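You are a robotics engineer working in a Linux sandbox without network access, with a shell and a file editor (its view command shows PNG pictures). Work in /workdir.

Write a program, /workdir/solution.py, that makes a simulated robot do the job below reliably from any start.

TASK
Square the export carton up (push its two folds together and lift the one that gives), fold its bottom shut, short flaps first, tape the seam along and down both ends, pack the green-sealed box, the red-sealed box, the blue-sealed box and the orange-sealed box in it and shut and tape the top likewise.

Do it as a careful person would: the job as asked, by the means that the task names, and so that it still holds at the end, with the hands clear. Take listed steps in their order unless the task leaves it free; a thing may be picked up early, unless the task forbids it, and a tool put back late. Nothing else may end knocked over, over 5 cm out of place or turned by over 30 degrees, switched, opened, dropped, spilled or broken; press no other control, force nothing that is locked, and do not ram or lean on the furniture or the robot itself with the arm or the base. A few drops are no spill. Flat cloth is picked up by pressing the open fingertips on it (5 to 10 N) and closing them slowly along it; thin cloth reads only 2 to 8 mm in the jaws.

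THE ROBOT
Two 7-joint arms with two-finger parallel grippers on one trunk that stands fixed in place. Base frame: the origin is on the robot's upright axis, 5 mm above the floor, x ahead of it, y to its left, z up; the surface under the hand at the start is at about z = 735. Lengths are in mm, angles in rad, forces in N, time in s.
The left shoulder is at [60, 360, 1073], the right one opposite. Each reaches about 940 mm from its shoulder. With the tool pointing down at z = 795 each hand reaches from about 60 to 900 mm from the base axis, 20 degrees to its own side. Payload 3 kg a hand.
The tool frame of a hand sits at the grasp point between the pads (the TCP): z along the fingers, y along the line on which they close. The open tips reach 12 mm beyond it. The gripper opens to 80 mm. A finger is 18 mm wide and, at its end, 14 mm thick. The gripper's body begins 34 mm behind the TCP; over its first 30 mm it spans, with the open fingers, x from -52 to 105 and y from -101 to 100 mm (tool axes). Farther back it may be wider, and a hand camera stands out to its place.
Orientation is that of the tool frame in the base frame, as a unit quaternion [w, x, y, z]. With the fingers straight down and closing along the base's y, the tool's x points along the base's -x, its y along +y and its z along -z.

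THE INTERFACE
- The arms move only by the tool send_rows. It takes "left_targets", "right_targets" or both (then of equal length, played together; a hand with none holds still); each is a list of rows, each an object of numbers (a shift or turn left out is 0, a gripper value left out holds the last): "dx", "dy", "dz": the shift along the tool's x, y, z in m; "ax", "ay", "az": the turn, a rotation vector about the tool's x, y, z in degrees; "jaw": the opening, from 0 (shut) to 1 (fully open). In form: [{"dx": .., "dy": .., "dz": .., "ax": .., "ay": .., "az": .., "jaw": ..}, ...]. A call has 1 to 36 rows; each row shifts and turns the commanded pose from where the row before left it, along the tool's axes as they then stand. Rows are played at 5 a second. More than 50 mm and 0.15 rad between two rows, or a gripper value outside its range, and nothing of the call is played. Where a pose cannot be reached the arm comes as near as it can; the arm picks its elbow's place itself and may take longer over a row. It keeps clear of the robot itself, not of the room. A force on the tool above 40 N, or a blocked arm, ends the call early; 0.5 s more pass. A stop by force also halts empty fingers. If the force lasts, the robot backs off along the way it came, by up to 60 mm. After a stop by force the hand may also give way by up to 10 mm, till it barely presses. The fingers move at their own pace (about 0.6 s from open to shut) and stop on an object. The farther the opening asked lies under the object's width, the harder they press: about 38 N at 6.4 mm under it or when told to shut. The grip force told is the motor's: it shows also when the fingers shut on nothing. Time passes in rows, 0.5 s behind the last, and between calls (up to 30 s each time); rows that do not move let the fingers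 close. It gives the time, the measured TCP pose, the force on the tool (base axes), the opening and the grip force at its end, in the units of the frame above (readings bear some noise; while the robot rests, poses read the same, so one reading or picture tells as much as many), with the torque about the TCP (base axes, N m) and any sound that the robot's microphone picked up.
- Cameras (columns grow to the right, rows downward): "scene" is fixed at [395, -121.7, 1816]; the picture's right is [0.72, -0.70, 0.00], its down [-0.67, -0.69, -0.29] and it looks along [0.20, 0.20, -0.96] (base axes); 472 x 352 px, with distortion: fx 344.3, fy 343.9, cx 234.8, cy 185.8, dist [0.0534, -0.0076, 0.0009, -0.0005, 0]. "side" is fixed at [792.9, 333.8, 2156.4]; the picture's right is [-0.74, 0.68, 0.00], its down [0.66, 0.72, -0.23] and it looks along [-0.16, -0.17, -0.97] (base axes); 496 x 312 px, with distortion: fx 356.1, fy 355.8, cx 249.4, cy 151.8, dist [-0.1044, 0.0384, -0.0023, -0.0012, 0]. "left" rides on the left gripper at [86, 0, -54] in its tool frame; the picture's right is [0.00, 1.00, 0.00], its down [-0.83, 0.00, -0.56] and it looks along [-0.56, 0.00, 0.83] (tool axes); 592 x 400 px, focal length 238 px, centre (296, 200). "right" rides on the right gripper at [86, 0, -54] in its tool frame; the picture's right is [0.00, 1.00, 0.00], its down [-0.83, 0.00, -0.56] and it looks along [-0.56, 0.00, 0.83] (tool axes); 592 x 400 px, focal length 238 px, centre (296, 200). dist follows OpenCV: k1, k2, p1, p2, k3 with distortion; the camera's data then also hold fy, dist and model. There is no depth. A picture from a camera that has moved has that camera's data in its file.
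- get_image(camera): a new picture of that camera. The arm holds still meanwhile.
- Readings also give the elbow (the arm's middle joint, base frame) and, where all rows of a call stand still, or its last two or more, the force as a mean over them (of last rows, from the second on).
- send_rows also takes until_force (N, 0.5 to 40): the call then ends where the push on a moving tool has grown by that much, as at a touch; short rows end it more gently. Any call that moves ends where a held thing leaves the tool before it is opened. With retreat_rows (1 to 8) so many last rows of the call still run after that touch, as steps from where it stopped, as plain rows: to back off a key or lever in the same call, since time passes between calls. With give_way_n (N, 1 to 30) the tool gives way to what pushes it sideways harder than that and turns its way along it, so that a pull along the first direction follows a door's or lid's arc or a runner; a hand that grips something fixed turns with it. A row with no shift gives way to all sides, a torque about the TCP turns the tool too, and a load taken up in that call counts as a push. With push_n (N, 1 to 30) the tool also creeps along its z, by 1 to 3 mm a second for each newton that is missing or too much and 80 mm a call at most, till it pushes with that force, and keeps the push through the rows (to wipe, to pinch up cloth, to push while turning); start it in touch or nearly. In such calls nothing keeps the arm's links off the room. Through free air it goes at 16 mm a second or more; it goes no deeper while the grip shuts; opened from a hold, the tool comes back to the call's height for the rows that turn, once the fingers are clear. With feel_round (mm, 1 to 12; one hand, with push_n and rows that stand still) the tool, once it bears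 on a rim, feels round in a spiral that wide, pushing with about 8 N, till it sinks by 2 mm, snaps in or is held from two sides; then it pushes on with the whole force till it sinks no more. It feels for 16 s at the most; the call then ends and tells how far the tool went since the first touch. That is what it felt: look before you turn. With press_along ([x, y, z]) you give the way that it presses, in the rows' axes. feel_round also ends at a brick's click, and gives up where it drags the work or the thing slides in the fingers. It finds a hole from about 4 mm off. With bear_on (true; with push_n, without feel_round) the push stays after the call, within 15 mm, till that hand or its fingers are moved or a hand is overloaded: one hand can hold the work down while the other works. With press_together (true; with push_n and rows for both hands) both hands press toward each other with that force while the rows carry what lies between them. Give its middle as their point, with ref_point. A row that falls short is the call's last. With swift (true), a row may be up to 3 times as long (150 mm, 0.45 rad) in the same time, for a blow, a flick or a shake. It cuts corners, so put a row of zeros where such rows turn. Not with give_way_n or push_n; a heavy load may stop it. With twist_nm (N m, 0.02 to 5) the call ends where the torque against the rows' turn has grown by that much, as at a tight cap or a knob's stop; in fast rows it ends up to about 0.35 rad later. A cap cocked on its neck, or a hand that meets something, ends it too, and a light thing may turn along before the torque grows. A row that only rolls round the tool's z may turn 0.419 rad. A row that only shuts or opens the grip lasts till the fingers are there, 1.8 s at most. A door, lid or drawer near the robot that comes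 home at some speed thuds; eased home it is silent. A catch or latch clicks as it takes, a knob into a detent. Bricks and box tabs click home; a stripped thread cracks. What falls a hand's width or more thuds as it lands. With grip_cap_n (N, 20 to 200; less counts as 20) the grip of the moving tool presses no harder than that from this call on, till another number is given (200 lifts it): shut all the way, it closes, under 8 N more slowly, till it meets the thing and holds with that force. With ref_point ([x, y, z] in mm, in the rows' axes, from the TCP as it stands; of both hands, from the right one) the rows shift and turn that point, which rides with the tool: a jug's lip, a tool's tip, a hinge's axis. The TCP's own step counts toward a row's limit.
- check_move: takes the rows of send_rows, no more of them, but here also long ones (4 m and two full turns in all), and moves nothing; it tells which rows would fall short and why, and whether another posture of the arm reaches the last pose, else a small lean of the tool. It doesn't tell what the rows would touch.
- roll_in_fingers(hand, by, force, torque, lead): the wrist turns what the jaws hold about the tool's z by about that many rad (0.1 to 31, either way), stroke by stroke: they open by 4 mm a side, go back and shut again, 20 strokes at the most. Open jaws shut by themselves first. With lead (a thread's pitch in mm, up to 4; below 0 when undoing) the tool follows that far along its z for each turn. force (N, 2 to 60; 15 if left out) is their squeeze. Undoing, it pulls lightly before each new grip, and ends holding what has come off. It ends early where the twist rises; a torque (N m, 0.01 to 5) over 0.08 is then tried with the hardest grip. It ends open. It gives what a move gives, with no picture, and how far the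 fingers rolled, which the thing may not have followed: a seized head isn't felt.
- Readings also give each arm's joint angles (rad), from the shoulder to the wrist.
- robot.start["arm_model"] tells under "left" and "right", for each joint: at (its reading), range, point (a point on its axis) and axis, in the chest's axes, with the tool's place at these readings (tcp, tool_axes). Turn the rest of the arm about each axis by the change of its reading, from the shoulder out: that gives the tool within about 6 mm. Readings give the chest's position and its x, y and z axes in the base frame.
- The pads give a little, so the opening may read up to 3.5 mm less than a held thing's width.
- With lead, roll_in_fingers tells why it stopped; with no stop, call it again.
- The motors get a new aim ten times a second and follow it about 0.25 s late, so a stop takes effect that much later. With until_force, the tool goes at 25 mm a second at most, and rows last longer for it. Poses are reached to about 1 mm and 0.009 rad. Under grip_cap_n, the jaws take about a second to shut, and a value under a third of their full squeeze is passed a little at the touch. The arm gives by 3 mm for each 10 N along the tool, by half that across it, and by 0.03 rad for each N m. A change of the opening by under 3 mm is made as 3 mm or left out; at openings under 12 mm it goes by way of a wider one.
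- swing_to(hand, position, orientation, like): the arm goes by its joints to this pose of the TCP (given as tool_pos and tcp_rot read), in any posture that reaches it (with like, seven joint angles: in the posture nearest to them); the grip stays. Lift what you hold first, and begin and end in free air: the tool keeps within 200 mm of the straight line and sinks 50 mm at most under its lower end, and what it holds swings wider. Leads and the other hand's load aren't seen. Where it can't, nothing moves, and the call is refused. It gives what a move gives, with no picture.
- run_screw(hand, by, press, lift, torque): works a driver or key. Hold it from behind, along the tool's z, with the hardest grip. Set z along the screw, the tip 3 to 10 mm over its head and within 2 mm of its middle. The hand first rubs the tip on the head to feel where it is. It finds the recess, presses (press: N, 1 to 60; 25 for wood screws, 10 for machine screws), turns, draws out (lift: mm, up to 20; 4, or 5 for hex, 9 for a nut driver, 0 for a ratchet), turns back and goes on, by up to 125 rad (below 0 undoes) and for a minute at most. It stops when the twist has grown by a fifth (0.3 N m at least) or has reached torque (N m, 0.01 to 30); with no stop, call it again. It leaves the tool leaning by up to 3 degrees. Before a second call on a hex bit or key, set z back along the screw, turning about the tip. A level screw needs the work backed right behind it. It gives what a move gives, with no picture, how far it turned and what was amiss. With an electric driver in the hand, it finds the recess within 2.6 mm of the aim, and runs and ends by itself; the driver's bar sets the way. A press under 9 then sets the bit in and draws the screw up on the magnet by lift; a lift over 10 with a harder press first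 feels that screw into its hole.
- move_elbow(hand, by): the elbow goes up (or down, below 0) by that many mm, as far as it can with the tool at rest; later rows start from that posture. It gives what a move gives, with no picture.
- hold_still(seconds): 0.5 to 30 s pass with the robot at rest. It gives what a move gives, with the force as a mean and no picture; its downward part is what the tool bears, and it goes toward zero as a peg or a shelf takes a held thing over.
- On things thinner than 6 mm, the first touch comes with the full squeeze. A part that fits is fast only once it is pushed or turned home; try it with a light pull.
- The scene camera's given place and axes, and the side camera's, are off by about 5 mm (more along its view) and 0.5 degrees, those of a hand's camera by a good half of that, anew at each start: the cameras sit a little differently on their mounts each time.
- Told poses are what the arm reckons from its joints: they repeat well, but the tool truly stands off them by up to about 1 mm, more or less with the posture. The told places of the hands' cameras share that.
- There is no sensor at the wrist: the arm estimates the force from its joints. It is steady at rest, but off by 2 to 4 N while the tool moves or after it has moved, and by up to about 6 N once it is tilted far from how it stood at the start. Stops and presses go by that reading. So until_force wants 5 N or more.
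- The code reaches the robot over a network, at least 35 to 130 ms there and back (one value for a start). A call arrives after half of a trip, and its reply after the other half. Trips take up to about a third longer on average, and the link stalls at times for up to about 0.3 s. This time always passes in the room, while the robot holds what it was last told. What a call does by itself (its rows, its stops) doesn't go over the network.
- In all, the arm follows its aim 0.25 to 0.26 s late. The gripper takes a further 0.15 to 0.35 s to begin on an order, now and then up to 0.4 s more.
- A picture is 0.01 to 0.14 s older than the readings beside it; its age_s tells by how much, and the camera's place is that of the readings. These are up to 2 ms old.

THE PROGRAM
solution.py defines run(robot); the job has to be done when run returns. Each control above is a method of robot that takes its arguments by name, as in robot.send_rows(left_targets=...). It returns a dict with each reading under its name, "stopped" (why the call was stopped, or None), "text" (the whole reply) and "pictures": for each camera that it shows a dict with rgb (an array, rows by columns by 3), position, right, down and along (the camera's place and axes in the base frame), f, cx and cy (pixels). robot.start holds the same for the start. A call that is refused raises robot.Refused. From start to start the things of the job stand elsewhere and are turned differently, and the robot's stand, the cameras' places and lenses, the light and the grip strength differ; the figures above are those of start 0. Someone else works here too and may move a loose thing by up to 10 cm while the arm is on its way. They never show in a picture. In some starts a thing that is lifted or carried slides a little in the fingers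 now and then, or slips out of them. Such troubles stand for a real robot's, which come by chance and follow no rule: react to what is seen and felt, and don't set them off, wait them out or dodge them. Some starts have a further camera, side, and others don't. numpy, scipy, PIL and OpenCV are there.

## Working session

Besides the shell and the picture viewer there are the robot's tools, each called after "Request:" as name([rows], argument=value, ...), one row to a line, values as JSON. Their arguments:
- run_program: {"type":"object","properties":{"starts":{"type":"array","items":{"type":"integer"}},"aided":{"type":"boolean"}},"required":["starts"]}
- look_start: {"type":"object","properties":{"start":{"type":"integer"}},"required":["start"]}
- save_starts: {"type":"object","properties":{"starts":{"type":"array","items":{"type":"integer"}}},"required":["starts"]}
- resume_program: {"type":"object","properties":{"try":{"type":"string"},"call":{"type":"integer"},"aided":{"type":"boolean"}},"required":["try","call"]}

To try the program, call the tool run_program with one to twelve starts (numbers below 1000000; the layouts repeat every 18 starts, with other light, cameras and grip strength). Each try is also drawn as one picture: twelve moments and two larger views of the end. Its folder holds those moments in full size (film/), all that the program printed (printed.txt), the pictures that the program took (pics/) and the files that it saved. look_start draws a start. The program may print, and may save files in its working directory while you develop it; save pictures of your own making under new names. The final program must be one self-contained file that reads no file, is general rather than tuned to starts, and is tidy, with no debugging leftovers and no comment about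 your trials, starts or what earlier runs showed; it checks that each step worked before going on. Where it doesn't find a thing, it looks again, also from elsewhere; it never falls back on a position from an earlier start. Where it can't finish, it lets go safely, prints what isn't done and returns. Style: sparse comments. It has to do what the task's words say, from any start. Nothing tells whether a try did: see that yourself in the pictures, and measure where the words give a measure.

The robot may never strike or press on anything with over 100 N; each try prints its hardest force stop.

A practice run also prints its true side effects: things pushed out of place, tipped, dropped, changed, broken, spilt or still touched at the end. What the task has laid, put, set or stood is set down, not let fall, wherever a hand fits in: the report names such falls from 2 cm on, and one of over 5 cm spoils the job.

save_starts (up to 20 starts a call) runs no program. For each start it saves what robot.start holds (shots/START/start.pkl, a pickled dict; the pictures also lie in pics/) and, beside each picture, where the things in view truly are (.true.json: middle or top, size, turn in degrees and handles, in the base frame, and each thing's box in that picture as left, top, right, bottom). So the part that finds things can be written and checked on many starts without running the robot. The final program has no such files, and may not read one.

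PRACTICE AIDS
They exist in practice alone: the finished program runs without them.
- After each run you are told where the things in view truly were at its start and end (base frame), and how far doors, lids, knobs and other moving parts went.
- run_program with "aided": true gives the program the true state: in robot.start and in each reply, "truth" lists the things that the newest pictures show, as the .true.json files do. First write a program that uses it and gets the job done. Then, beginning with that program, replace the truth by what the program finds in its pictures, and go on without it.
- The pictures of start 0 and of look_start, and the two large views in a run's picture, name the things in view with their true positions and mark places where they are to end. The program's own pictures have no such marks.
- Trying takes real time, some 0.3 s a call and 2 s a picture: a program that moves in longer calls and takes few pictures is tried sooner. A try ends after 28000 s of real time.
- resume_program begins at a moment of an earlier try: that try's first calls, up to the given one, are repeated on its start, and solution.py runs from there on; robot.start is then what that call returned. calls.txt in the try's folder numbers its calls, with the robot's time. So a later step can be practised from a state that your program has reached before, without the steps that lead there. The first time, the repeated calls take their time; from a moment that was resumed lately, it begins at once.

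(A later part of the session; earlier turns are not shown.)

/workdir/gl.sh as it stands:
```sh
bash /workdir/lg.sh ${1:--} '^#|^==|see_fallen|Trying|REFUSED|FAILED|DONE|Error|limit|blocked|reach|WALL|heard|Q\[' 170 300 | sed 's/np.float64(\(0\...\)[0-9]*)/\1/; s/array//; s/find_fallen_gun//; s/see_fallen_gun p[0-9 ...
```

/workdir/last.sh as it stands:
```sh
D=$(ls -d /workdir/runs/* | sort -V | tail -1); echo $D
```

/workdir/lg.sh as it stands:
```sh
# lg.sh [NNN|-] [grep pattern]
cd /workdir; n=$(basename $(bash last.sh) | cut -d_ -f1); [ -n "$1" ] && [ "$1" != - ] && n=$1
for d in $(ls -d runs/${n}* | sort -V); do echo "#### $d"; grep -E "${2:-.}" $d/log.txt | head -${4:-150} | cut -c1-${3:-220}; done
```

```bash
cd /workdir && bash gl.sh; bash lg.sh - 'see_carton|bring'
```

```text
#### runs/095_start40
Trying to recover: the carton does not look as it should (match 0.16)
#  ((180, 3, 27), ([468.2, 287.2,  41.2]), 0.67)
* 
# gun_shift [0. 0. 0.]
  182 hover_over_gun swing l F[-1 -1 -2] w80.0 Q[118 87 -117 145 63 87 -170] 
  183 grip_gun l F[-2 0 -1] w49.9 Q[127 82 -75 158 98 61 -169] 
  184 grip_gun l F[-2 0 0] w49.9 Q[122 82 -65 154 107 56 -171] 
  185 grip_gun l F[-1 -1 0] w22.1 Q[122 82 -65 154 107 56 -171] 
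  187 grip_gun l F[-2 1 -5] w22.1 Q[128 79 -84 159 89 63 -168] 
  188 recover_gun l F[-2 0 -6] w22.1 Q[128 81 -122 151 54 82 -166] 
# rolling_over_place [500. 350.  60.]
#  ((-90, -20, 77), ([473.2, 337.5,  70. ]), 0.77)
*  err [ 3.5 -2.1  1. ] z76.9 tilt90
# gun_shift [0. 0. 0.]
#  ((0, 0, 29), ([511.3, 207.9,  22.3]), 0.80)
*  err [-1.  -0.8  0.3] z28.9 tilt0
# gun_shift [0. 0. 0.]
  212 hover_over_gun swing l F[-4 1 0] w80.0 Q[113 96 -116 137 75 96 -183] 
  213 grip_gun l F[-2 -1 -1] w49.9 Q[119 82 -77 143 96 60 -182] 
  214 grip_gun l F[-2 -2 -1] w49.9 Q[116 84 -69 140 103 56 -183] 
  215 grip_gun l F[-3 -1 0] w22.1 Q[116 84 -69 140 103 56 -183] 
  217 grip_gun l F[-1 0 -6] w22.1 Q[120 80 -84 144 89 63 -181] 
  218 recover_gun l F[-1 0 -6] w22.1 Q[122 76 -114 137 62 80 -177] 
  221 hover_over_gun swing l F[-2 0 -3] w0.0  heard: thud stopped (left hand): the held thing left the tool
Trying to recover: stopped (left hand): the held thing left the tool; the commanded pose is now the measured one
#  ((90, 7, 46), ([703. , 181. ,  64.1]), 0.80)
*  err [-2.7  0.9  1.1] z45.9 tilt90
# gun_shift [0. 0. 0.]
#  ((90, 7, 46), ([642.7, 206.9,  87.1]), 0.84)
*  err [ 0.9 -0.7  0.1] z45.9 tilt90
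# gun_shift [0. 0. 0.]
#  ((90, 7, 46), ([577.1, 199.8, 110.7]), 0.83)
*  err [-2.4 -0.2 -0.3] z45.9 tilt90
# gun_shift [0. 0. 0.]
#  ((90, 7, 46), ([513.7, 168.9, 136.2]), 0.78)
*  err [0.1 0.3 0.2] z45.9 tilt90
# gun_shift [0. 0. 0.]
#  ((90, 7, 46), ([473.9, 114.2, 160.8]), 0.84)
*  err [-0.8 -0.5 -0.2] z45.9 tilt90
# gun_shift [0. 0. 0.]
#  ((90, 7, 46), ([ 459.5,   49.2, -175. ]), 0.84)
*  err [-1.4  1.  -1. ] z45.9 tilt90
# gun_shift [ 0. 90.  0.]
#  ((180, 3, 27), ([ 463.2,  108.7, -167. ]), 0.65)
*  err [-1.6  2.7 -0. ] z26.9 tilt176
# gun_shift [0. 0. 0.]
# rolling_over_place [500. 350.  60.]
#  ((-90, -20, 77), ([472.9, 335.4,  70.1]), 0.77)
*  err [ 2.9 -0.9  1.1] z76.9 tilt90
# gun_shift [0. 0. 0.]
#  ((0, 0, 29), ([508.5, 199.8,  23.1]), 0.80)
*  err [-1.  -0.9  0.1] z28.9 tilt0
# gun_shift [0. 0. 0.]
  335 hover_over_gun swing l F[-1 -1 -2] w79.7 Q[114 95 -116 136 74 96 -181] 
  336 grip_gun l F[-2 -1 0] w49.9 Q[120 83 -77 142 96 61 -179] 
  337 grip_gun l F[-2 -2 -1] w49.9 Q[116 81 -69 139 101 54 -181] 
  338 grip_gun l F[-3 -2 -1] w22.1 Q[116 81 -69 139 101 54 -181] 
  340 grip_gun l F[-2 0 -5] w22.1 Q[121 77 -84 144 87 60 -179] 
  341 recover_gun l F[-1 0 -4] w22.1 Q[123 74 -114 137 61 78 -175] 
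  342 swing_to REFUSED ['recover_gun', 'put_gun_back'] it found no way there; nothing moved
  343 put_gun_back l F[-2 -1 -5] w22.1 Q[101 67 -105 131 64 70 -182] 
#  ((0, 0, 29), ([659. , 405.7,  14.8]), 0.82)
* 
  363 bring_to_work l F[1 -3 -2] w20.2 r F[1 2 0] w19.8 Q[98 -99 -40 174 -61 98 73]  right hand out of reach, approached as far as the arm can: row 13 (row 13: joint 2, 4
  364 bring_to_work l F[1 -3 -1] w20.2 r F[1 1 1] w19.8 Q[98 -99 -41 174 -61 98 73]  right hand out of reach, approached as far as the arm can: row 1 (row 1: joint 2, 4 a
  365 bring_to_work l F[1 -3 -1] w20.2 r F[1 0 1] w19.8 Q[98 -98 -41 174 -61 98 73]  right hand out of reach, approached as far as the arm can: row 1 (row 1: joint 2, 4 a
  366 bring_to_work l F[1 -2 -1] w20.2 r F[1 0 1] w19.8 Q[98 -99 -41 174 -61 99 74]  right hand out of reach, approached as far as the arm can: row 1 (row 1: joint 2, 4 a
  367 bring_to_work l F[2 -3 0] w20.2 r F[1 1 2] w19.8 Q[98 -99 -41 174 -62 99 73]  right hand out of reach, approached as far as the arm can: row 1 (row 1: joint 2, 4 at
  368 bring_to_work l F[2 -2 0] w20.2 r F[0 0 1] w19.8 Q[99 -99 -42 174 -62 99 74]  right hand out of reach, approached as far as the arm can: row 1 (row 1: joint 2, 4 at
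  369 bring_to_work l F[1 -2 0] w20.2 r F[0 -1 1] w19.8 Q[99 -99 -42 174 -62 99 74]  right hand out of reach, approached as far as the arm can: row 1 (row 1: joint 2, 4 a
  370 bring_to_work l F[1 -2 0] w20.2 r F[0 -1 2] w19.8 Q[99 -99 -42 174 -62 99 74]  right hand out of reach, approached as far as the arm can: row 1 (row 1: joint 2, 4 a
  371 bring_to_work l F[1 -2 0] w20.2 r F[0 1 0] w19.8 Q[99 -98 -42 174 -62 99 74]  right hand out of reach, approached as far as the arm can: row 1 (row 1: joint 2, 4 at
  372 bring_to_work l F[0 -2 -1] w20.2 r F[0 1 -1] w19.8 Q[99 -98 -43 174 -62 99 74]  right hand out of reach, approached as far as the arm can: row 1 (row 1: joint 2, 4 
  373 bring_to_work l F[1 -1 -1] w20.2 r F[0 1 -1] w19.8 Q[99 -98 -43 174 -62 99 74]  right hand out of reach, approached as far as the arm can: row 1 (row 1: joint 2, 4 
  374 bring_to_work l F[2 -3 -2] w20.2 r F[0 1 -1] w19.8 Q[99 -99 -43 174 -63 99 74]  right hand out of reach, approached as far as the arm can: row 1 (row 1: joint 2, 4 
Trying to bring: the way is out of reach
  375 back_off l F[1 -2 -2] w20.2 r F[-1 1 -1] w19.8 Q[98 -93 -36 169 -55 97 72] 
  376 stations l F[0 -2 -3] w20.2 r F[-2 0 -2] w19.8 Q[96 -90 -32 167 -51 95 70] 
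  382 bring_to_work l F[1 -1 -2] w20.2 r F[-1 2 0] w19.8 Q[100 -99 -41 174 -62 100 78]  right hand out of reach, approached as far as the arm can: row 15 (row 15: joint 2
  383 bring_to_work l F[0 -3 -2] w20.2 r F[0 -1 -1] w19.8 Q[101 -99 -42 174 -63 100 79]  right hand out of reach, approached as far as the arm can: row 1 (row 1: joint 2,
  384 bring_to_work l F[2 -2 -2] w20.2 r F[-1 -2 -1] w19.8 Q[101 -99 -42 174 -63 100 79]  right hand out of reach, approached as far as the arm can: row 1 (row 1: joint 2
  385 bring_to_work l F[2 -2 -2] w20.2 r F[-1 -2 -1] w19.8 Q[101 -99 -43 174 -63 100 79]  right hand out of reach, approached as far as the arm can: row 1 (row 1: joint 2
  386 bring_to_work l F[1 -2 -1] w20.2 r F[-1 -2 -1] w19.8 Q[101 -99 -43 174 -64 100 79]  right hand out of reach, approached as far as the arm can: row 1 (row 1: joint 2
  387 bring_to_work l F[0 -2 -2] w20.2 r F[0 -1 0] w19.8 Q[102 -98 -43 174 -64 100 79]  right hand out of reach, approached as far as the arm can: row 1 (row 1: joint 2, 
  388 bring_to_work l F[0 -3 -1] w20.2 r F[0 0 0] w19.8 Q[101 -98 -43 174 -64 100 79]  right hand out of reach, approached as far as the arm can: row 1 (row 1: joint 2, 4
  389 bring_to_work l F[1 -2 -1] w20.2 r F[1 0 0] w19.8 Q[102 -99 -44 174 -64 101 79]  right hand out of reach, approached as far as the arm can: row 1 (row 1: joint 2, 4
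  390 bring_to_work l F[1 -1 -1] w20.2 r F[1 0 0] w19.8 Q[102 -99 -44 174 -64 101 79]  right hand out of reach, approached as far as the arm can: row 1 (row 1: joint 2, 4
  391 bring_to_work l F[2 -1 -1] w20.2 r F[2 -1 -1] w19.8 Q[102 -99 -44 174 -64 101 80]  right hand out of reach, approached as far as the arm can: row 1 (row 1: joint 2,
  392 bring_to_work l F[2 -1 -1] w20.2 r F[2 -1 -1] w19.8 Q[102 -98 -44 174 -65 100 79]  right hand out of reach, approached as far as the arm can: row 1 (row 1: joint 2,
  393 bring_to_work l F[1 -3 -1] w20.2 r F[2 -1 0] w19.8 Q[102 -98 -44 174 -65 100 79]  right hand out of reach, approached as far as the arm can: row 1 (row 1: joint 2, 
Trying to bring: the way is out of reach
  394 back_off l F[2 -2 -2] w20.2 r F[-1 0 -1] w19.8 Q[100 -91 -35 169 -55 97 76] 
  395 stations l F[2 -1 -1] w20.2 r F[1 -1 -1] w19.8 Q[98 -88 -32 167 -52 95 74] 
  401 bring_to_work l F[1 -2 -1] w20.2 r F[1 -1 0] w20.5 Q[97 -99 -40 174 -60 98 72]  right hand out of reach, approached as far as the arm can: row 13 (row 13: joint 2, 
  402 bring_to_work l F[1 -3 -1] w20.2 r F[1 -2 0] w20.5 Q[97 -99 -40 174 -61 98 72]  right hand out of reach, approached as far as the arm can: row 1 (row 1: joint 2, 4 
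  403 bring_to_work l F[3 -2 -1] w20.2 r F[1 -1 0] w20.5 Q[98 -99 -41 174 -61 98 73]  right hand out of reach, approached as far as the arm can: row 1 (row 1: joint 2, 4 
  404 bring_to_work l F[2 -2 -2] w20.2 r F[1 -2 0] w20.5 Q[98 -99 -41 174 -61 98 73]  right hand out of reach, approached as far as the arm can: row 1 (row 1: joint 2, 4 
  405 bring_to_work l F[2 -2 -1] w20.2 r F[1 -2 1] w20.5 Q[98 -99 -41 174 -61 98 73]  right hand out of reach, approached as far as the arm can: row 1 (row 1: joint 2, 4 
  406 bring_to_work l F[2 -2 -1] w20.2 r F[1 -2 1] w20.5 Q[98 -99 -42 174 -62 99 73]  right hand out of reach, approached as far as the arm can: row 1 (row 1: joint 2, 4 
  407 bring_to_work l F[1 -2 -1] w20.2 r F[0 -2 1] w20.5 Q[98 -99 -42 174 -62 99 73]  right hand out of reach, approached as far as the arm can: row 1 (row 1: joint 2, 4 
  408 bring_to_work l F[1 -2 -1] w20.2 r F[0 -2 1] w20.5 Q[98 -99 -42 174 -62 99 73]  right hand out of reach, approached as far as the arm can: row 1 (row 1: joint 2, 4 
  409 bring_to_work l F[0 -3 -3] w20.2 r F[0 -2 0] w20.5 Q[98 -99 -42 174 -62 98 73]  right hand out of reach, approached as far as the arm can: row 1 (row 1: joint 2, 4 
  410 bring_to_work l F[2 -2 -3] w20.2 r F[0 -1 0] w20.5 Q[99 -98 -42 174 -62 99 74]  right hand out of reach, approached as far as the arm can: row 1 (row 1: joint 2, 4 
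  411 bring_to_work l F[2 -3 -3] w20.2 r F[0 -1 -1] w20.5 Q[98 -98 -42 174 -62 99 74]  right hand out of reach, approached as far as the arm can: row 1 (row 1: joint 2, 4
  412 bring_to_work l F[2 -3 -3] w20.2 r F[0 -1 0] w20.5 Q[98 -98 -42 174 -62 99 74]  right hand out of reach, approached as far as the arm can: row 1 (row 1: joint 2, 4 
Trying to bring: the way is out of reach
  413 back_off l F[1 -2 -1] w20.2 r F[-1 0 -3] w20.5 Q[98 -93 -35 169 -55 96 71] 
  414 stations l F[2 -2 -2] w20.2 r F[0 1 -2] w20.5 Q[95 -90 -32 167 -51 94 69] 
  420 bring_to_work l F[1 -3 -1] w20.2 r F[0 -1 -1] w20.2 Q[101 -99 -41 174 -62 100 78]  right hand out of reach, approached as far as the arm can: row 15 (row 15: joint 
  421 bring_to_work l F[1 -3 -1] w20.2 r F[1 -1 -1] w20.2 Q[101 -99 -42 174 -63 100 78]  right hand out of reach, approached as far as the arm can: row 1 (row 1: joint 2,
  422 bring_to_work l F[1 -3 -2] w20.2 r F[0 0 0] w20.2 Q[102 -99 -43 174 -63 101 79]  right hand out of reach, approached as far as the arm can: row 1 (row 1: joint 2, 4
  423 bring_to_work l F[0 -4 -1] w20.2 r F[0 1 0] w20.2 Q[102 -99 -43 174 -64 100 79]  right hand out of reach, approached as far as the arm can: row 1 (row 1: joint 2, 4
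  424 bring_to_work l F[1 -3 0] w20.2 r F[0 1 0] w20.2 Q[101 -99 -43 174 -64 100 79]  right hand out of reach, approached as far as the arm can: row 1 (row 1: joint 2, 4 
  425 bring_to_work l F[1 -1 0] w20.2 r F[0 0 0] w20.2 Q[101 -98 -44 174 -64 100 79]  right hand out of reach, approached as far as the arm can: row 1 (row 1: joint 2, 4 
  426 bring_to_work l F[1 0 0] w20.2 r F[0 0 0] w20.2 Q[102 -98 -44 174 -64 100 80]  right hand out of reach, approached as far as the arm can: row 1 (row 1: joint 2, 4 a
  427 bring_to_work l F[0 -2 -1] w20.2 r F[0 0 0] w20.2 Q[102 -98 -44 174 -64 100 80]  right hand out of reach, approached as far as the arm can: row 1 (row 1: joint 2, 4
  428 bring_to_work l F[1 -3 -1] w20.2 r F[0 0 0] w20.2 Q[102 -99 -44 174 -64 100 80]  right hand out of reach, approached as far as the arm can: row 1 (row 1: joint 2, 4
  429 bring_to_work l F[0 -2 -2] w20.2 r F[0 -1 -1] w20.2 Q[102 -99 -44 174 -65 100 80]  right hand out of reach, approached as far as the arm can: row 1 (row 1: joint 2,
  430 bring_to_work l F[0 -2 -2] w20.2 r F[0 -1 0] w20.2 Q[102 -99 -44 174 -65 101 80]  right hand out of reach, approached as far as the arm can: row 1 (row 1: joint 2, 
  431 bring_to_work l F[0 0 -2] w20.2 r F[1 0 -1] w20.2 Q[102 -99 -45 174 -65 101 80]  right hand out of reach, approached as far as the arm can: row 1 (row 1: joint 2, 4
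Trying to bring: the way is out of reach
  432 back_off l F[0 -2 -2] w20.2 r F[-1 0 -2] w20.2 Q[100 -91 -35 169 -55 97 77] 
  433 stations l F[0 -1 -2] w20.2 r F[0 0 -2] w20.2 Q[98 -88 -32 167 -52 95 75] 
  439 bring_to_work l F[-1 -3 -2] w19.8 r F[0 1 0] w20.2 Q[97 -99 -39 174 -60 98 72]  right hand out of reach, approached as far as the arm can: row 13 (row 13: joint 2, 
  440 bring_to_work l F[1 -3 -3] w19.8 r F[0 1 0] w20.2 Q[97 -99 -40 174 -60 98 72]  right hand out of reach, approached as far as the arm can: row 1 (row 1: joint 2, 4 a
  441 bring_to_work l F[2 -2 -3] w19.8 r F[1 1 -1] w20.2 Q[98 -99 -41 174 -61 98 72]  right hand out of reach, approached as far as the arm can: row 1 (row 1: joint 2, 4 
  442 bring_to_work l F[2 -3 -1] w19.8 r F[0 0 0] w20.2 Q[98 -99 -41 174 -61 98 72]  right hand out of reach, approached as far as the arm can: row 1 (row 1: joint 2, 4 a
  443 bring_to_work l F[0 -2 -2] w19.8 r F[0 0 0] w20.2 Q[98 -99 -41 174 -61 98 73]  right hand out of reach, approached as far as the arm can: row 1 (row 1: joint 2, 4 a
  444 bring_to_work l F[0 -2 -2] w19.8 r F[0 1 0] w20.2 Q[98 -99 -42 174 -61 98 73]  right hand out of reach, approached as far as the arm can: row 1 (row 1: joint 2, 4 a
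  445 bring_to_work l F[2 -2 -1] w19.8 r F[1 1 0] w20.2 Q[98 -99 -42 174 -61 98 73]  right hand out of reach, approached as far as the arm can: row 1 (row 1: joint 2, 4 a
  446 bring_to_work l F[2 -3 -2] w19.8 r F[0 0 -1] w20.2 Q[99 -98 -42 174 -62 99 73]  right hand out of reach, approached as far as the arm can: row 1 (row 1: joint 2, 4 
  447 bring_to_work l F[2 -3 -1] w19.8 r F[1 0 0] w20.2 Q[99 -99 -42 174 -62 99 73]  right hand out of reach, approached as far as the arm can: row 1 (row 1: joint 2, 4 a
  448 bring_to_work l F[2 -3 -2] w19.8 r F[1 0 0] w20.2 Q[99 -99 -42 174 -62 99 73]  right hand out of reach, approached as far as the arm can: row 1 (row 1: joint 2, 4 a
  449 bring_to_work l F[3 -3 -2] w19.8 r F[-1 1 0] w20.2 Q[98 -98 -42 174 -62 99 74]  right hand out of reach, approached as far as the arm can: row 1 (row 1: joint 2, 4 
  450 bring_to_work l F[3 -3 -1] w19.8 r F[0 1 0] w20.2 Q[98 -98 -42 174 -62 99 74]  right hand out of reach, approached as far as the arm can: row 1 (row 1: joint 2, 4 a
Trying to bring: the way is out of reach
  451 back_off l F[1 -2 -3] w19.8 r F[0 0 -2] w20.2 Q[98 -93 -35 169 -55 96 71] 
  452 stations l F[1 -2 -2] w19.8 r F[-1 1 -2] w20.2 Q[95 -90 -32 167 -51 94 69] 
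  458 bring_to_work l F[1 -2 -2] w19.8 r F[-2 0 0] w20.2 Q[101 -99 -42 174 -63 100 78]  right hand out of reach, approached as far as the arm can: row 15 (row 15: joint 2
  459 bring_to_work l F[1 -2 -1] w19.8 r F[-2 0 0] w20.2 Q[101 -99 -42 174 -63 100 79]  right hand out of reach, approached as far as the arm can: row 1 (row 1: joint 2, 
  460 bring_to_work l F[1 -3 1] w19.8 r F[-1 2 1] w20.2 Q[101 -99 -43 174 -63 100 79]  right hand out of reach, approached as far as the arm can: row 1 (row 1: joint 2, 4
  461 bring_to_work l F[1 -2 -1] w19.8 r F[-2 1 1] w20.2 Q[102 -99 -43 174 -64 101 79]  right hand out of reach, approached as far as the arm can: row 1 (row 1: joint 2, 
< truncated lines 144-169 >
...as far as the arm can: row 1 (row 1: joint 2, 4 at its end (1 is at the shoulder); short by 4.0 mm a
  372 bring_to_work l F[0 -2 -1] w20.2 r F[0 1 -1] w19.8 Q[99 -98 -43 174 -62 99 74]  right hand out of reach, approached as far as the arm can: row 1 (row 1: joint 2, 4 at its end (1 is at the shoulder); short by 4.0 mm
  373 bring_to_work l F[1 -1 -1] w20.2 r F[0 1 -1] w19.8 Q[99 -98 -43 174 -62 99 74]  right hand out of reach, approached as far as the arm can: row 1 (row 1: joint 2, 4 at its end (1 is at the shoulder); short by 8.0 mm
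  374 bring_to_work l F[2 -3 -2] w20.2 r F[0 1 -1] w19.8 Q[99 -99 -43 174 -63 99 74]  right hand out of reach, approached as far as the arm can: row 1 (row 1: joint 2, 4 at its end (1 is at the shoulder); short by 7.0 mm
Trying to bring: the way is out of reach
* see_carton p45 m0.65 [ 351.2 -173.9  -76.    91.4    0. ] [48 80 48 80 1 3 1 4] err [-0.3 -0.4 -2.7] th90 z151.5 bb48 fb48 lb87 rb87
  382 bring_to_work l F[1 -1 -2] w20.2 r F[-1 2 0] w19.8 Q[100 -99 -41 174 -62 100 78]  right hand out of reach, approached as far as the arm can: row 15 (row 15: joint 2, 4 at its end (1 is at the shoulder); short by 8.
  383 bring_to_work l F[0 -3 -2] w20.2 r F[0 -1 -1] w19.8 Q[101 -99 -42 174 -63 100 79]  right hand out of reach, approached as far as the arm can: row 1 (row 1: joint 2, 4 at its end (1 is at the shoulder); short by 4.0
  384 bring_to_work l F[2 -2 -2] w20.2 r F[-1 -2 -1] w19.8 Q[101 -99 -42 174 -63 100 79]  right hand out of reach, approached as far as the arm can: row 1 (row 1: joint 2, 4 at its end (1 is at the shoulder); short by 3.
  385 bring_to_work l F[2 -2 -2] w20.2 r F[-1 -2 -1] w19.8 Q[101 -99 -43 174 -63 100 79]  right hand out of reach, approached as far as the arm can: row 1 (row 1: joint 2, 4 at its end (1 is at the shoulder); short by 3.
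  386 bring_to_work l F[1 -2 -1] w20.2 r F[-1 -2 -1] w19.8 Q[101 -99 -43 174 -64 100 79]  right hand out of reach, approached as far as the arm can: row 1 (row 1: joint 2, 4 at its end (1 is at the shoulder); short by 7.
  387 bring_to_work l F[0 -2 -2] w20.2 r F[0 -1 0] w19.8 Q[102 -98 -43 174 -64 100 79]  right hand out of reach, approached as far as the arm can: row 1 (row 1: joint 2, 4 at its end (1 is at the shoulder); short by 5.0 
  388 bring_to_work l F[0 -3 -1] w20.2 r F[0 0 0] w19.8 Q[101 -98 -43 174 -64 100 79]  right hand out of reach, approached as far as the arm can: row 1 (row 1: joint 2, 4 at its end (1 is at the shoulder); short by 5.0 m
  389 bring_to_work l F[1 -2 -1] w20.2 r F[1 0 0] w19.8 Q[102 -99 -44 174 -64 101 79]  right hand out of reach, approached as far as the arm can: row 1 (row 1: joint 2, 4 at its end (1 is at the shoulder); short by 5.0 m
  390 bring_to_work l F[1 -1 -1] w20.2 r F[1 0 0] w19.8 Q[102 -99 -44 174 -64 101 79]  right hand out of reach, approached as far as the arm can: row 1 (row 1: joint 2, 4 at its end (1 is at the shoulder); short by 4.0 m
  391 bring_to_work l F[2 -1 -1] w20.2 r F[2 -1 -1] w19.8 Q[102 -99 -44 174 -64 101 80]  right hand out of reach, approached as far as the arm can: row 1 (row 1: joint 2, 4 at its end (1 is at the shoulder); short by 4.0
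  392 bring_to_work l F[2 -1 -1] w20.2 r F[2 -1 -1] w19.8 Q[102 -98 -44 174 -65 100 79]  right hand out of reach, approached as far as the arm can: row 1 (row 1: joint 2, 4 at its end (1 is at the shoulder); short by 4.0
  393 bring_to_work l F[1 -3 -1] w20.2 r F[2 -1 0] w19.8 Q[102 -98 -44 174 -65 100 79]  right hand out of reach, approached as far as the arm can: row 1 (row 1: joint 2, 4 at its end (1 is at the shoulder); short by 4.0 
Trying to bring: the way is out of reach
* see_carton p47 m0.57 [ 351.  -173.9  -72.8   90.5    0. ] [48 80 49 80 2 3 2 3] err [-0.2 -0.5  0.5] th90 z151.5 bb48 fb48 lb87 rb87
  401 bring_to_work l F[1 -2 -1] w20.2 r F[1 -1 0] w20.5 Q[97 -99 -40 174 -60 98 72]  right hand out of reach, approached as far as the arm can: row 13 (row 13: joint 2, 4 at its end (1 is at the shoulder); short by 8.0 
  402 bring_to_work l F[1 -3 -1] w20.2 r F[1 -2 0] w20.5 Q[97 -99 -40 174 -61 98 72]  right hand out of reach, approached as far as the arm can: row 1 (row 1: joint 2, 4 at its end (1 is at the shoulder); short by 6.0 mm
  403 bring_to_work l F[3 -2 -1] w20.2 r F[1 -1 0] w20.5 Q[98 -99 -41 174 -61 98 73]  right hand out of reach, approached as far as the arm can: row 1 (row 1: joint 2, 4 at its end (1 is at the shoulder); short by 6.0 mm
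  404 bring_to_work l F[2 -2 -2] w20.2 r F[1 -2 0] w20.5 Q[98 -99 -41 174 -61 98 73]  right hand out of reach, approached as far as the arm can: row 1 (row 1: joint 2, 4 at its end (1 is at the shoulder); short by 6.0 mm
  405 bring_to_work l F[2 -2 -1] w20.2 r F[1 -2 1] w20.5 Q[98 -99 -41 174 -61 98 73]  right hand out of reach, approached as far as the arm can: row 1 (row 1: joint 2, 4 at its end (1 is at the shoulder); short by 5.0 mm
  406 bring_to_work l F[2 -2 -1] w20.2 r F[1 -2 1] w20.5 Q[98 -99 -42 174 -62 99 73]  right hand out of reach, approached as far as the arm can: row 1 (row 1: joint 2, 4 at its end (1 is at the shoulder); short by 5.0 mm
  407 bring_to_work l F[1 -2 -1] w20.2 r F[0 -2 1] w20.5 Q[98 -99 -42 174 -62 99 73]  right hand out of reach, approached as far as the arm can: row 1 (row 1: joint 2, 4 at its end (1 is at the shoulder); short by 4.0 mm
  408 bring_to_work l F[1 -2 -1] w20.2 r F[0 -2 1] w20.5 Q[98 -99 -42 174 -62 99 73]  right hand out of reach, approached as far as the arm can: row 1 (row 1: joint 2, 4 at its end (1 is at the shoulder); short by 4.0 mm
  409 bring_to_work l F[0 -3 -3] w20.2 r F[0 -2 0] w20.5 Q[98 -99 -42 174 -62 98 73]  right hand out of reach, approached as far as the arm can: row 1 (row 1: joint 2, 4 at its end (1 is at the shoulder); short by 4.0 mm
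  410 bring_to_work l F[2 -2 -3] w20.2 r F[0 -1 0] w20.5 Q[99 -98 -42 174 -62 99 74]  right hand out of reach, approached as far as the arm can: row 1 (row 1: joint 2, 4 at its end (1 is at the shoulder); short by 4.0 mm
  411 bring_to_work l F[2 -3 -3] w20.2 r F[0 -1 -1] w20.5 Q[98 -98 -42 174 -62 99 74]  right hand out of reach, approached as far as the arm can: row 1 (row 1: joint 2, 4 at its end (1 is at the shoulder); short by 4.0 m
  412 bring_to_work l F[2 -3 -3] w20.2 r F[0 -1 0] w20.5 Q[98 -98 -42 174 -62 99 74]  right hand out of reach, approached as far as the arm can: row 1 (row 1: joint 2, 4 at its end (1 is at the shoulder); short by 4.0 mm
Trying to bring: the way is out of reach
* see_carton p49 m0.67 [ 351.2 -173.8  -76.1   91.3    0. ] [48 80 48 80 1 3 1 4] err [-0.3 -0.3 -2.9] th90 z151.5 bb48 fb48 lb87 rb87
  420 bring_to_work l F[1 -3 -1] w20.2 r F[0 -1 -1] w20.2 Q[101 -99 -41 174 -62 100 78]  right hand out of reach, approached as far as the arm can: row 15 (row 15: joint 2, 4 at its end (1 is at the shoulder); short by 8
  421 bring_to_work l F[1 -3 -1] w20.2 r F[1 -1 -1] w20.2 Q[101 -99 -42 174 -63 100 78]  right hand out of reach, approached as far as the arm can: row 1 (row 1: joint 2, 4 at its end (1 is at the shoulder); short by 6.0
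  422 bring_to_work l F[1 -3 -2] w20.2 r F[0 0 0] w20.2 Q[102 -99 -43 174 -63 101 79]  right hand out of reach, approached as far as the arm can: row 1 (row 1: joint 2, 4 at its end (1 is at the shoulder); short by 5.0 m
  423 bring_to_work l F[0 -4 -1] w20.2 r F[0 1 0] w20.2 Q[102 -99 -43 174 -64 100 79]  right hand out of reach, approached as far as the arm can: row 1 (row 1: joint 2, 4 at its end (1 is at the shoulder); short by 5.0 m
  424 bring_to_work l F[1 -3 0] w20.2 r F[0 1 0] w20.2 Q[101 -99 -43 174 -64 100 79]  right hand out of reach, approached as far as the arm can: row 1 (row 1: joint 2, 4 at its end (1 is at the shoulder); short by 5.0 mm
  425 bring_to_work l F[1 -1 0] w20.2 r F[0 0 0] w20.2 Q[101 -98 -44 174 -64 100 79]  right hand out of reach, approached as far as the arm can: row 1 (row 1: joint 2, 4 at its end (1 is at the shoulder); short by 4.0 mm
  426 bring_to_work l F[1 0 0] w20.2 r F[0 0 0] w20.2 Q[102 -98 -44 174 -64 100 80]  right hand out of reach, approached as far as the arm can: row 1 (row 1: joint 2, 4 at its end (1 is at the shoulder); short by 4.0 mm 
  427 bring_to_work l F[0 -2 -1] w20.2 r F[0 0 0] w20.2 Q[102 -98 -44 174 -64 100 80]  right hand out of reach, approached as far as the arm can: row 1 (row 1: joint 2, 4 at its end (1 is at the shoulder); short by 5.0 m
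  428 bring_to_work l F[1 -3 -1] w20.2 r F[0 0 0] w20.2 Q[102 -99 -44 174 -64 100 80]  right hand out of reach, approached as far as the arm can: row 1 (row 1: joint 2, 4 at its end (1 is at the shoulder); short by 4.0 m
  429 bring_to_work l F[0 -2 -2] w20.2 r F[0 -1 -1] w20.2 Q[102 -99 -44 174 -65 100 80]  right hand out of reach, approached as far as the arm can: row 1 (row 1: joint 2, 4 at its end (1 is at the shoulder); short by 4.0
  430 bring_to_work l F[0 -2 -2] w20.2 r F[0 -1 0] w20.2 Q[102 -99 -44 174 -65 101 80]  right hand out of reach, approached as far as the arm can: row 1 (row 1: joint 2, 4 at its end (1 is at the shoulder); short by 4.0 
  431 bring_to_work l F[0 0 -2] w20.2 r F[1 0 -1] w20.2 Q[102 -99 -45 174 -65 101 80]  right hand out of reach, approached as far as the arm can: row 1 (row 1: joint 2, 4 at its end (1 is at the shoulder); short by 4.0 m
Trying to bring: the way is out of reach
* see_carton p51 m0.57 [ 350.9 -174.   -72.7   90.7    0. ] [48 80 49 80 3 3 2 3] err [-0.3 -0.6  0.5] th90 z151.5 bb48 fb48 lb87 rb87
  439 bring_to_work l F[-1 -3 -2] w19.8 r F[0 1 0] w20.2 Q[97 -99 -39 174 -60 98 72]  right hand out of reach, approached as far as the arm can: row 13 (row 13: joint 2, 4 at its end (1 is at the shoulder); short by 9.0 
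  440 bring_to_work l F[1 -3 -3] w19.8 r F[0 1 0] w20.2 Q[97 -99 -40 174 -60 98 72]  right hand out of reach, approached as far as the arm can: row 1 (row 1: joint 2, 4 at its end (1 is at the shoulder); short by 6.0 mm 
  441 bring_to_work l F[2 -2 -3] w19.8 r F[1 1 -1] w20.2 Q[98 -99 -41 174 -61 98 72]  right hand out of reach, approached as far as the arm can: row 1 (row 1: joint 2, 4 at its end (1 is at the shoulder); short by 6.0 mm
  442 bring_to_work l F[2 -3 -1] w19.8 r F[0 0 0] w20.2 Q[98 -99 -41 174 -61 98 72]  right hand out of reach, approached as far as the arm can: row 1 (row 1: joint 2, 4 at its end (1 is at the shoulder); short by 6.0 mm 
  443 bring_to_work l F[0 -2 -2] w19.8 r F[0 0 0] w20.2 Q[98 -99 -41 174 -61 98 73]  right hand out of reach, approached as far as the arm can: row 1 (row 1: joint 2, 4 at its end (1 is at the shoulder); short by 5.0 mm 
  444 bring_to_work l F[0 -2 -2] w19.8 r F[0 1 0] w20.2 Q[98 -99 -42 174 -61 98 73]  right hand out of reach, approached as far as the arm can: row 1 (row 1: joint 2, 4 at its end (1 is at the shoulder); short by 5.0 mm 
  445 bring_to_work l F[2 -2 -1] w19.8 r F[1 1 0] w20.2 Q[98 -99 -42 174 -61 98 73]  right hand out of reach, approached as far as the arm can: row 1 (row 1: joint 2, 4 at its end (1 is at the shoulder); short by 5.0 mm 
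  446 bring_to_work l F[2 -3 -2] w19.8 r F[0 0 -1] w20.2 Q[99 -98 -42 174 -62 99 73]  right hand out of reach, approached as far as the arm can: row 1 (row 1: joint 2, 4 at its end (1 is at the shoulder); short by 4.0 mm
  447 bring_to_work l F[2 -3 -1] w19.8 r F[1 0 0] w20.2 Q[99 -99 -42 174 -62 99 73]  right hand out of reach, approached as far as the arm can: row 1 (row 1: joint 2, 4 at its end (1 is at the shoulder); short by 5.0 mm 
  448 bring_to_work l F[2 -3 -2] w19.8 r F[1 0 0] w20.2 Q[99 -99 -42 174 -62 99 73]  right hand out of reach, approached as far as the arm can: row 1 (row 1: joint 2, 4 at its end (1 is at the shoulder); short by 4.0 mm 
  449 bring_to_work l F[3 -3 -2] w19.8 r F[-1 1 0] w20.2 Q[98 -98 -42 174 -62 99 74]  right hand out of reach, approached as far as the arm can: row 1 (row 1: joint 2, 4 at its end (1 is at the shoulder); short by 4.0 mm
  450 bring_to_work l F[3 -3 -1] w19.8 r F[0 1 0] w20.2 Q[98 -98 -42 174 -62 99 74]  right hand out of reach, approached as far as the arm can: row 1 (row 1: joint 2, 4 at its end (1 is at the shoulder); short by 4.0 mm 
Trying to bring: the way is out of reach
* see_carton p53 m0.70 [ 351.2 -173.8  -76.1   91.2    0. ] [49 80 48 80 1 3 1 4] err [-0.3 -0.3 -2.8] th90 z151.5 bb48 fb48 lb87 rb87
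  458 bring_to_work l F[1 -2 -2] w19.8 r F[-2 0 0] w20.2 Q[101 -99 -42 174 -63 100 78]  right hand out of reach, approached as far as the arm can: row 15 (row 15: joint 2, 4 at its end (1 is at the shoulder); short by 8.
  459 bring_to_work l F[1 -2 -1] w19.8 r F[-2 0 0] w20.2 Q[101 -99 -42 174 -63 100 79]  right hand out of reach, approached as far as the arm can: row 1 (row 1: joint 2, 4 at its end (1 is at the shoulder); short by 6.0 
  460 bring_to_work l F[1 -3 1] w19.8 r F[-1 2 1] w20.2 Q[101 -99 -43 174 -63 100 79]  right hand out of reach, approached as far as the arm can: row 1 (row 1: joint 2, 4 at its end (1 is at the shoulder); short by 6.0 m
  461 bring_to_work l F[1 -2 -1] w19.8 r F[-2 1 1] w20.2 Q[102 -99 -43 174 -64 101 79]  right hand out of reach, approached as far as the arm can: row 1 (row 1: joint 2, 4 at its end (1 is at the shoulder); short by 5.0 
  462 bring_to_work l F[2 -2 -2] w19.8 r F[-1 1 2] w20.2 Q[102 -99 -43 174 -64 101 79]  right hand out of reach, approached as far as the arm can: row 1 (row 1: joint 2, 4 at its end (1 is at the shoulder); short by 5.0 
  463 bring_to_work l F[1 -2 -1] w19.8 r F[-1 0 2] w20.2 Q[102 -98 -43 174 -64 100 80]  right hand out of reach, approached as far as the arm can: row 1 (row 1: joint 2, 4 at its end (1 is at the shoulder); short by 5.0 
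  464 bring_to_work l F[0 -3 -1] w19.8 r F[-1 0 1] w20.2 Q[102 -99 -44 174 -65 101 80]  right hand out of reach, approached as far as the arm can: row 1 (row 1: joint 2, 4 at its end (1 is at the shoulder); short by 4.0 
  465 bring_to_work l F[0 -3 -2] w19.8 r F[-2 0 1] w20.2 Q[102 -99 -44 174 -65 101 80]  right hand out of reach, approached as far as the arm can: row 1 (row 1: joint 2, 4 at its end (1 is at the shoulder); short by 4.0 
  466 bring_to_work l F[1 -3 -2] w19.8 r F[-2 0 2] w20.2 Q[102 -99 -44 174 -65 101 80]  right hand out of reach, approached as far as the arm can: row 1 (row 1: joint 2, 4 at its end (1 is at the shoulder); short by 4.0 
  467 bring_to_work l F[2 -2 0] w19.8 r F[1 0 1] w20.2 Q[102 -98 -45 174 -65 101 79]  right hand out of reach, approached as far as the arm can: row 1 (row 1: joint 2, 4 at its end (1 is at the shoulder); short by 4.0 mm
  468 bring_to_work l F[1 -2 -1] w19.8 r F[1 -1 2] w20.2 Q[102 -99 -45 174 -65 101 80]  right hand out of reach, approached as far as the arm can: row 1 (row 1: joint 2, 4 at its end (1 is at the shoulder); short by 4.0 
  469 bring_to_work l F[1 -2 -1] w19.8 r F[1 0 2] w20.2 Q[102 -99 -45 174 -65 101 80]  right hand out of reach, approached as far as the arm can: row 1 (row 1: joint 2, 4 at its end (1 is at the shoulder); short by 4.0 m
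Trying to bring: the way is out of reach
```

```bash
cd /workdir && ls && wc -l src/*.py && cat build.py && cat dev/drop.py
```

```text
build.py
crop.py
dev
gl.sh
last.sh
lg.sh
logs.sh
mk.sh
mont.py
pics
runs
shots
sm.sh
solution.py
src
src_bak1
start0
v
wall.py
   87 src/a_base.py
  205 src/b_move.py
  166 src/c_see.py
  132 src/d_find.py
  114 src/e_poses.py
  165 src/f_room.py
  725 src/g_job.py
    9 src/h_run.py
  138 src/z_dev.py
 1741 total
# build.py [final] | [last=N] [from=RUNDIR:STEP] [retry]
import sys,glob,pickle,base64,zlib
a=dict((x.split('=')+[1])[:2] for x in sys.argv[1:])
s=''.join(open(f).read() for f in sorted(glob.glob('/workdir/src/[a-y]_*.py')))
if 'final' not in a:
    st,n='',0
    if 'from' in a:
        d,i=a['from'].split(':'); n,i,o=pickle.load(open(f'/workdir/runs/{d}/state{i}.pkl','rb')); st=base64.b64encode(zlib.compress(pickle.dumps((i,o)))).decode(); print('resume',d,'call',n)
    s+=f"\nSTATE={st!r}\nCALL0={n}\nLAST={a.get('last',99)}\nRETRY={'retry' in a}\n"+open('/workdir/src/z_dev.py').read()
if 'custom' in a: s+='\n'+open(a['custom']).read()
open('/workdir/solution.py','w').write(s.rstrip()+'\n'); compile(s,'solution.py','exec')
def custom(job):
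    h=job.hands; rng=np.random.default_rng(SEED); job.gun_home=job.gun
    for n in range(DROPS):
        job.tries=1; job.bring_to_work(); job.over_gun(); job.move(right=[holding_down(vec(40,0,job.rim+z),-45,30) for z in(80,40,20,5,-5.5)])
        try:
            job.reach_for_gun(); job.take_gun(); h.swing('left',job.gun_aloft())
            k=rng.integers(4)
            if k:
                a,b=job.gun_aloft(),job.site.pose(job.roller(rng.uniform(-135,100),60,rng.uniform(70,90),125)); u=min(1,rng.uniform(.3,1.4))
                h.swing('left',(a[0]+(b[0]-a[0])*u,a[1]@Rotation.from_rotvec(u*Rotation.from_matrix(a[1].T@b[1]).as_rotvec()).as_matrix()))
            print('== DROP',n,k and u,'call',h.robot.n); h.release('left',80)
        except job.failures as e: print('== REAL',e)
        h.loaded.add('left'); h.move(left=[h.aim['left']+(0,)]*5); job.back_off()
        if not job.attempt('recover',job.recover_gun): print('FAILED'); return
    print('DONE')
SEED,DROPS=1,4
```

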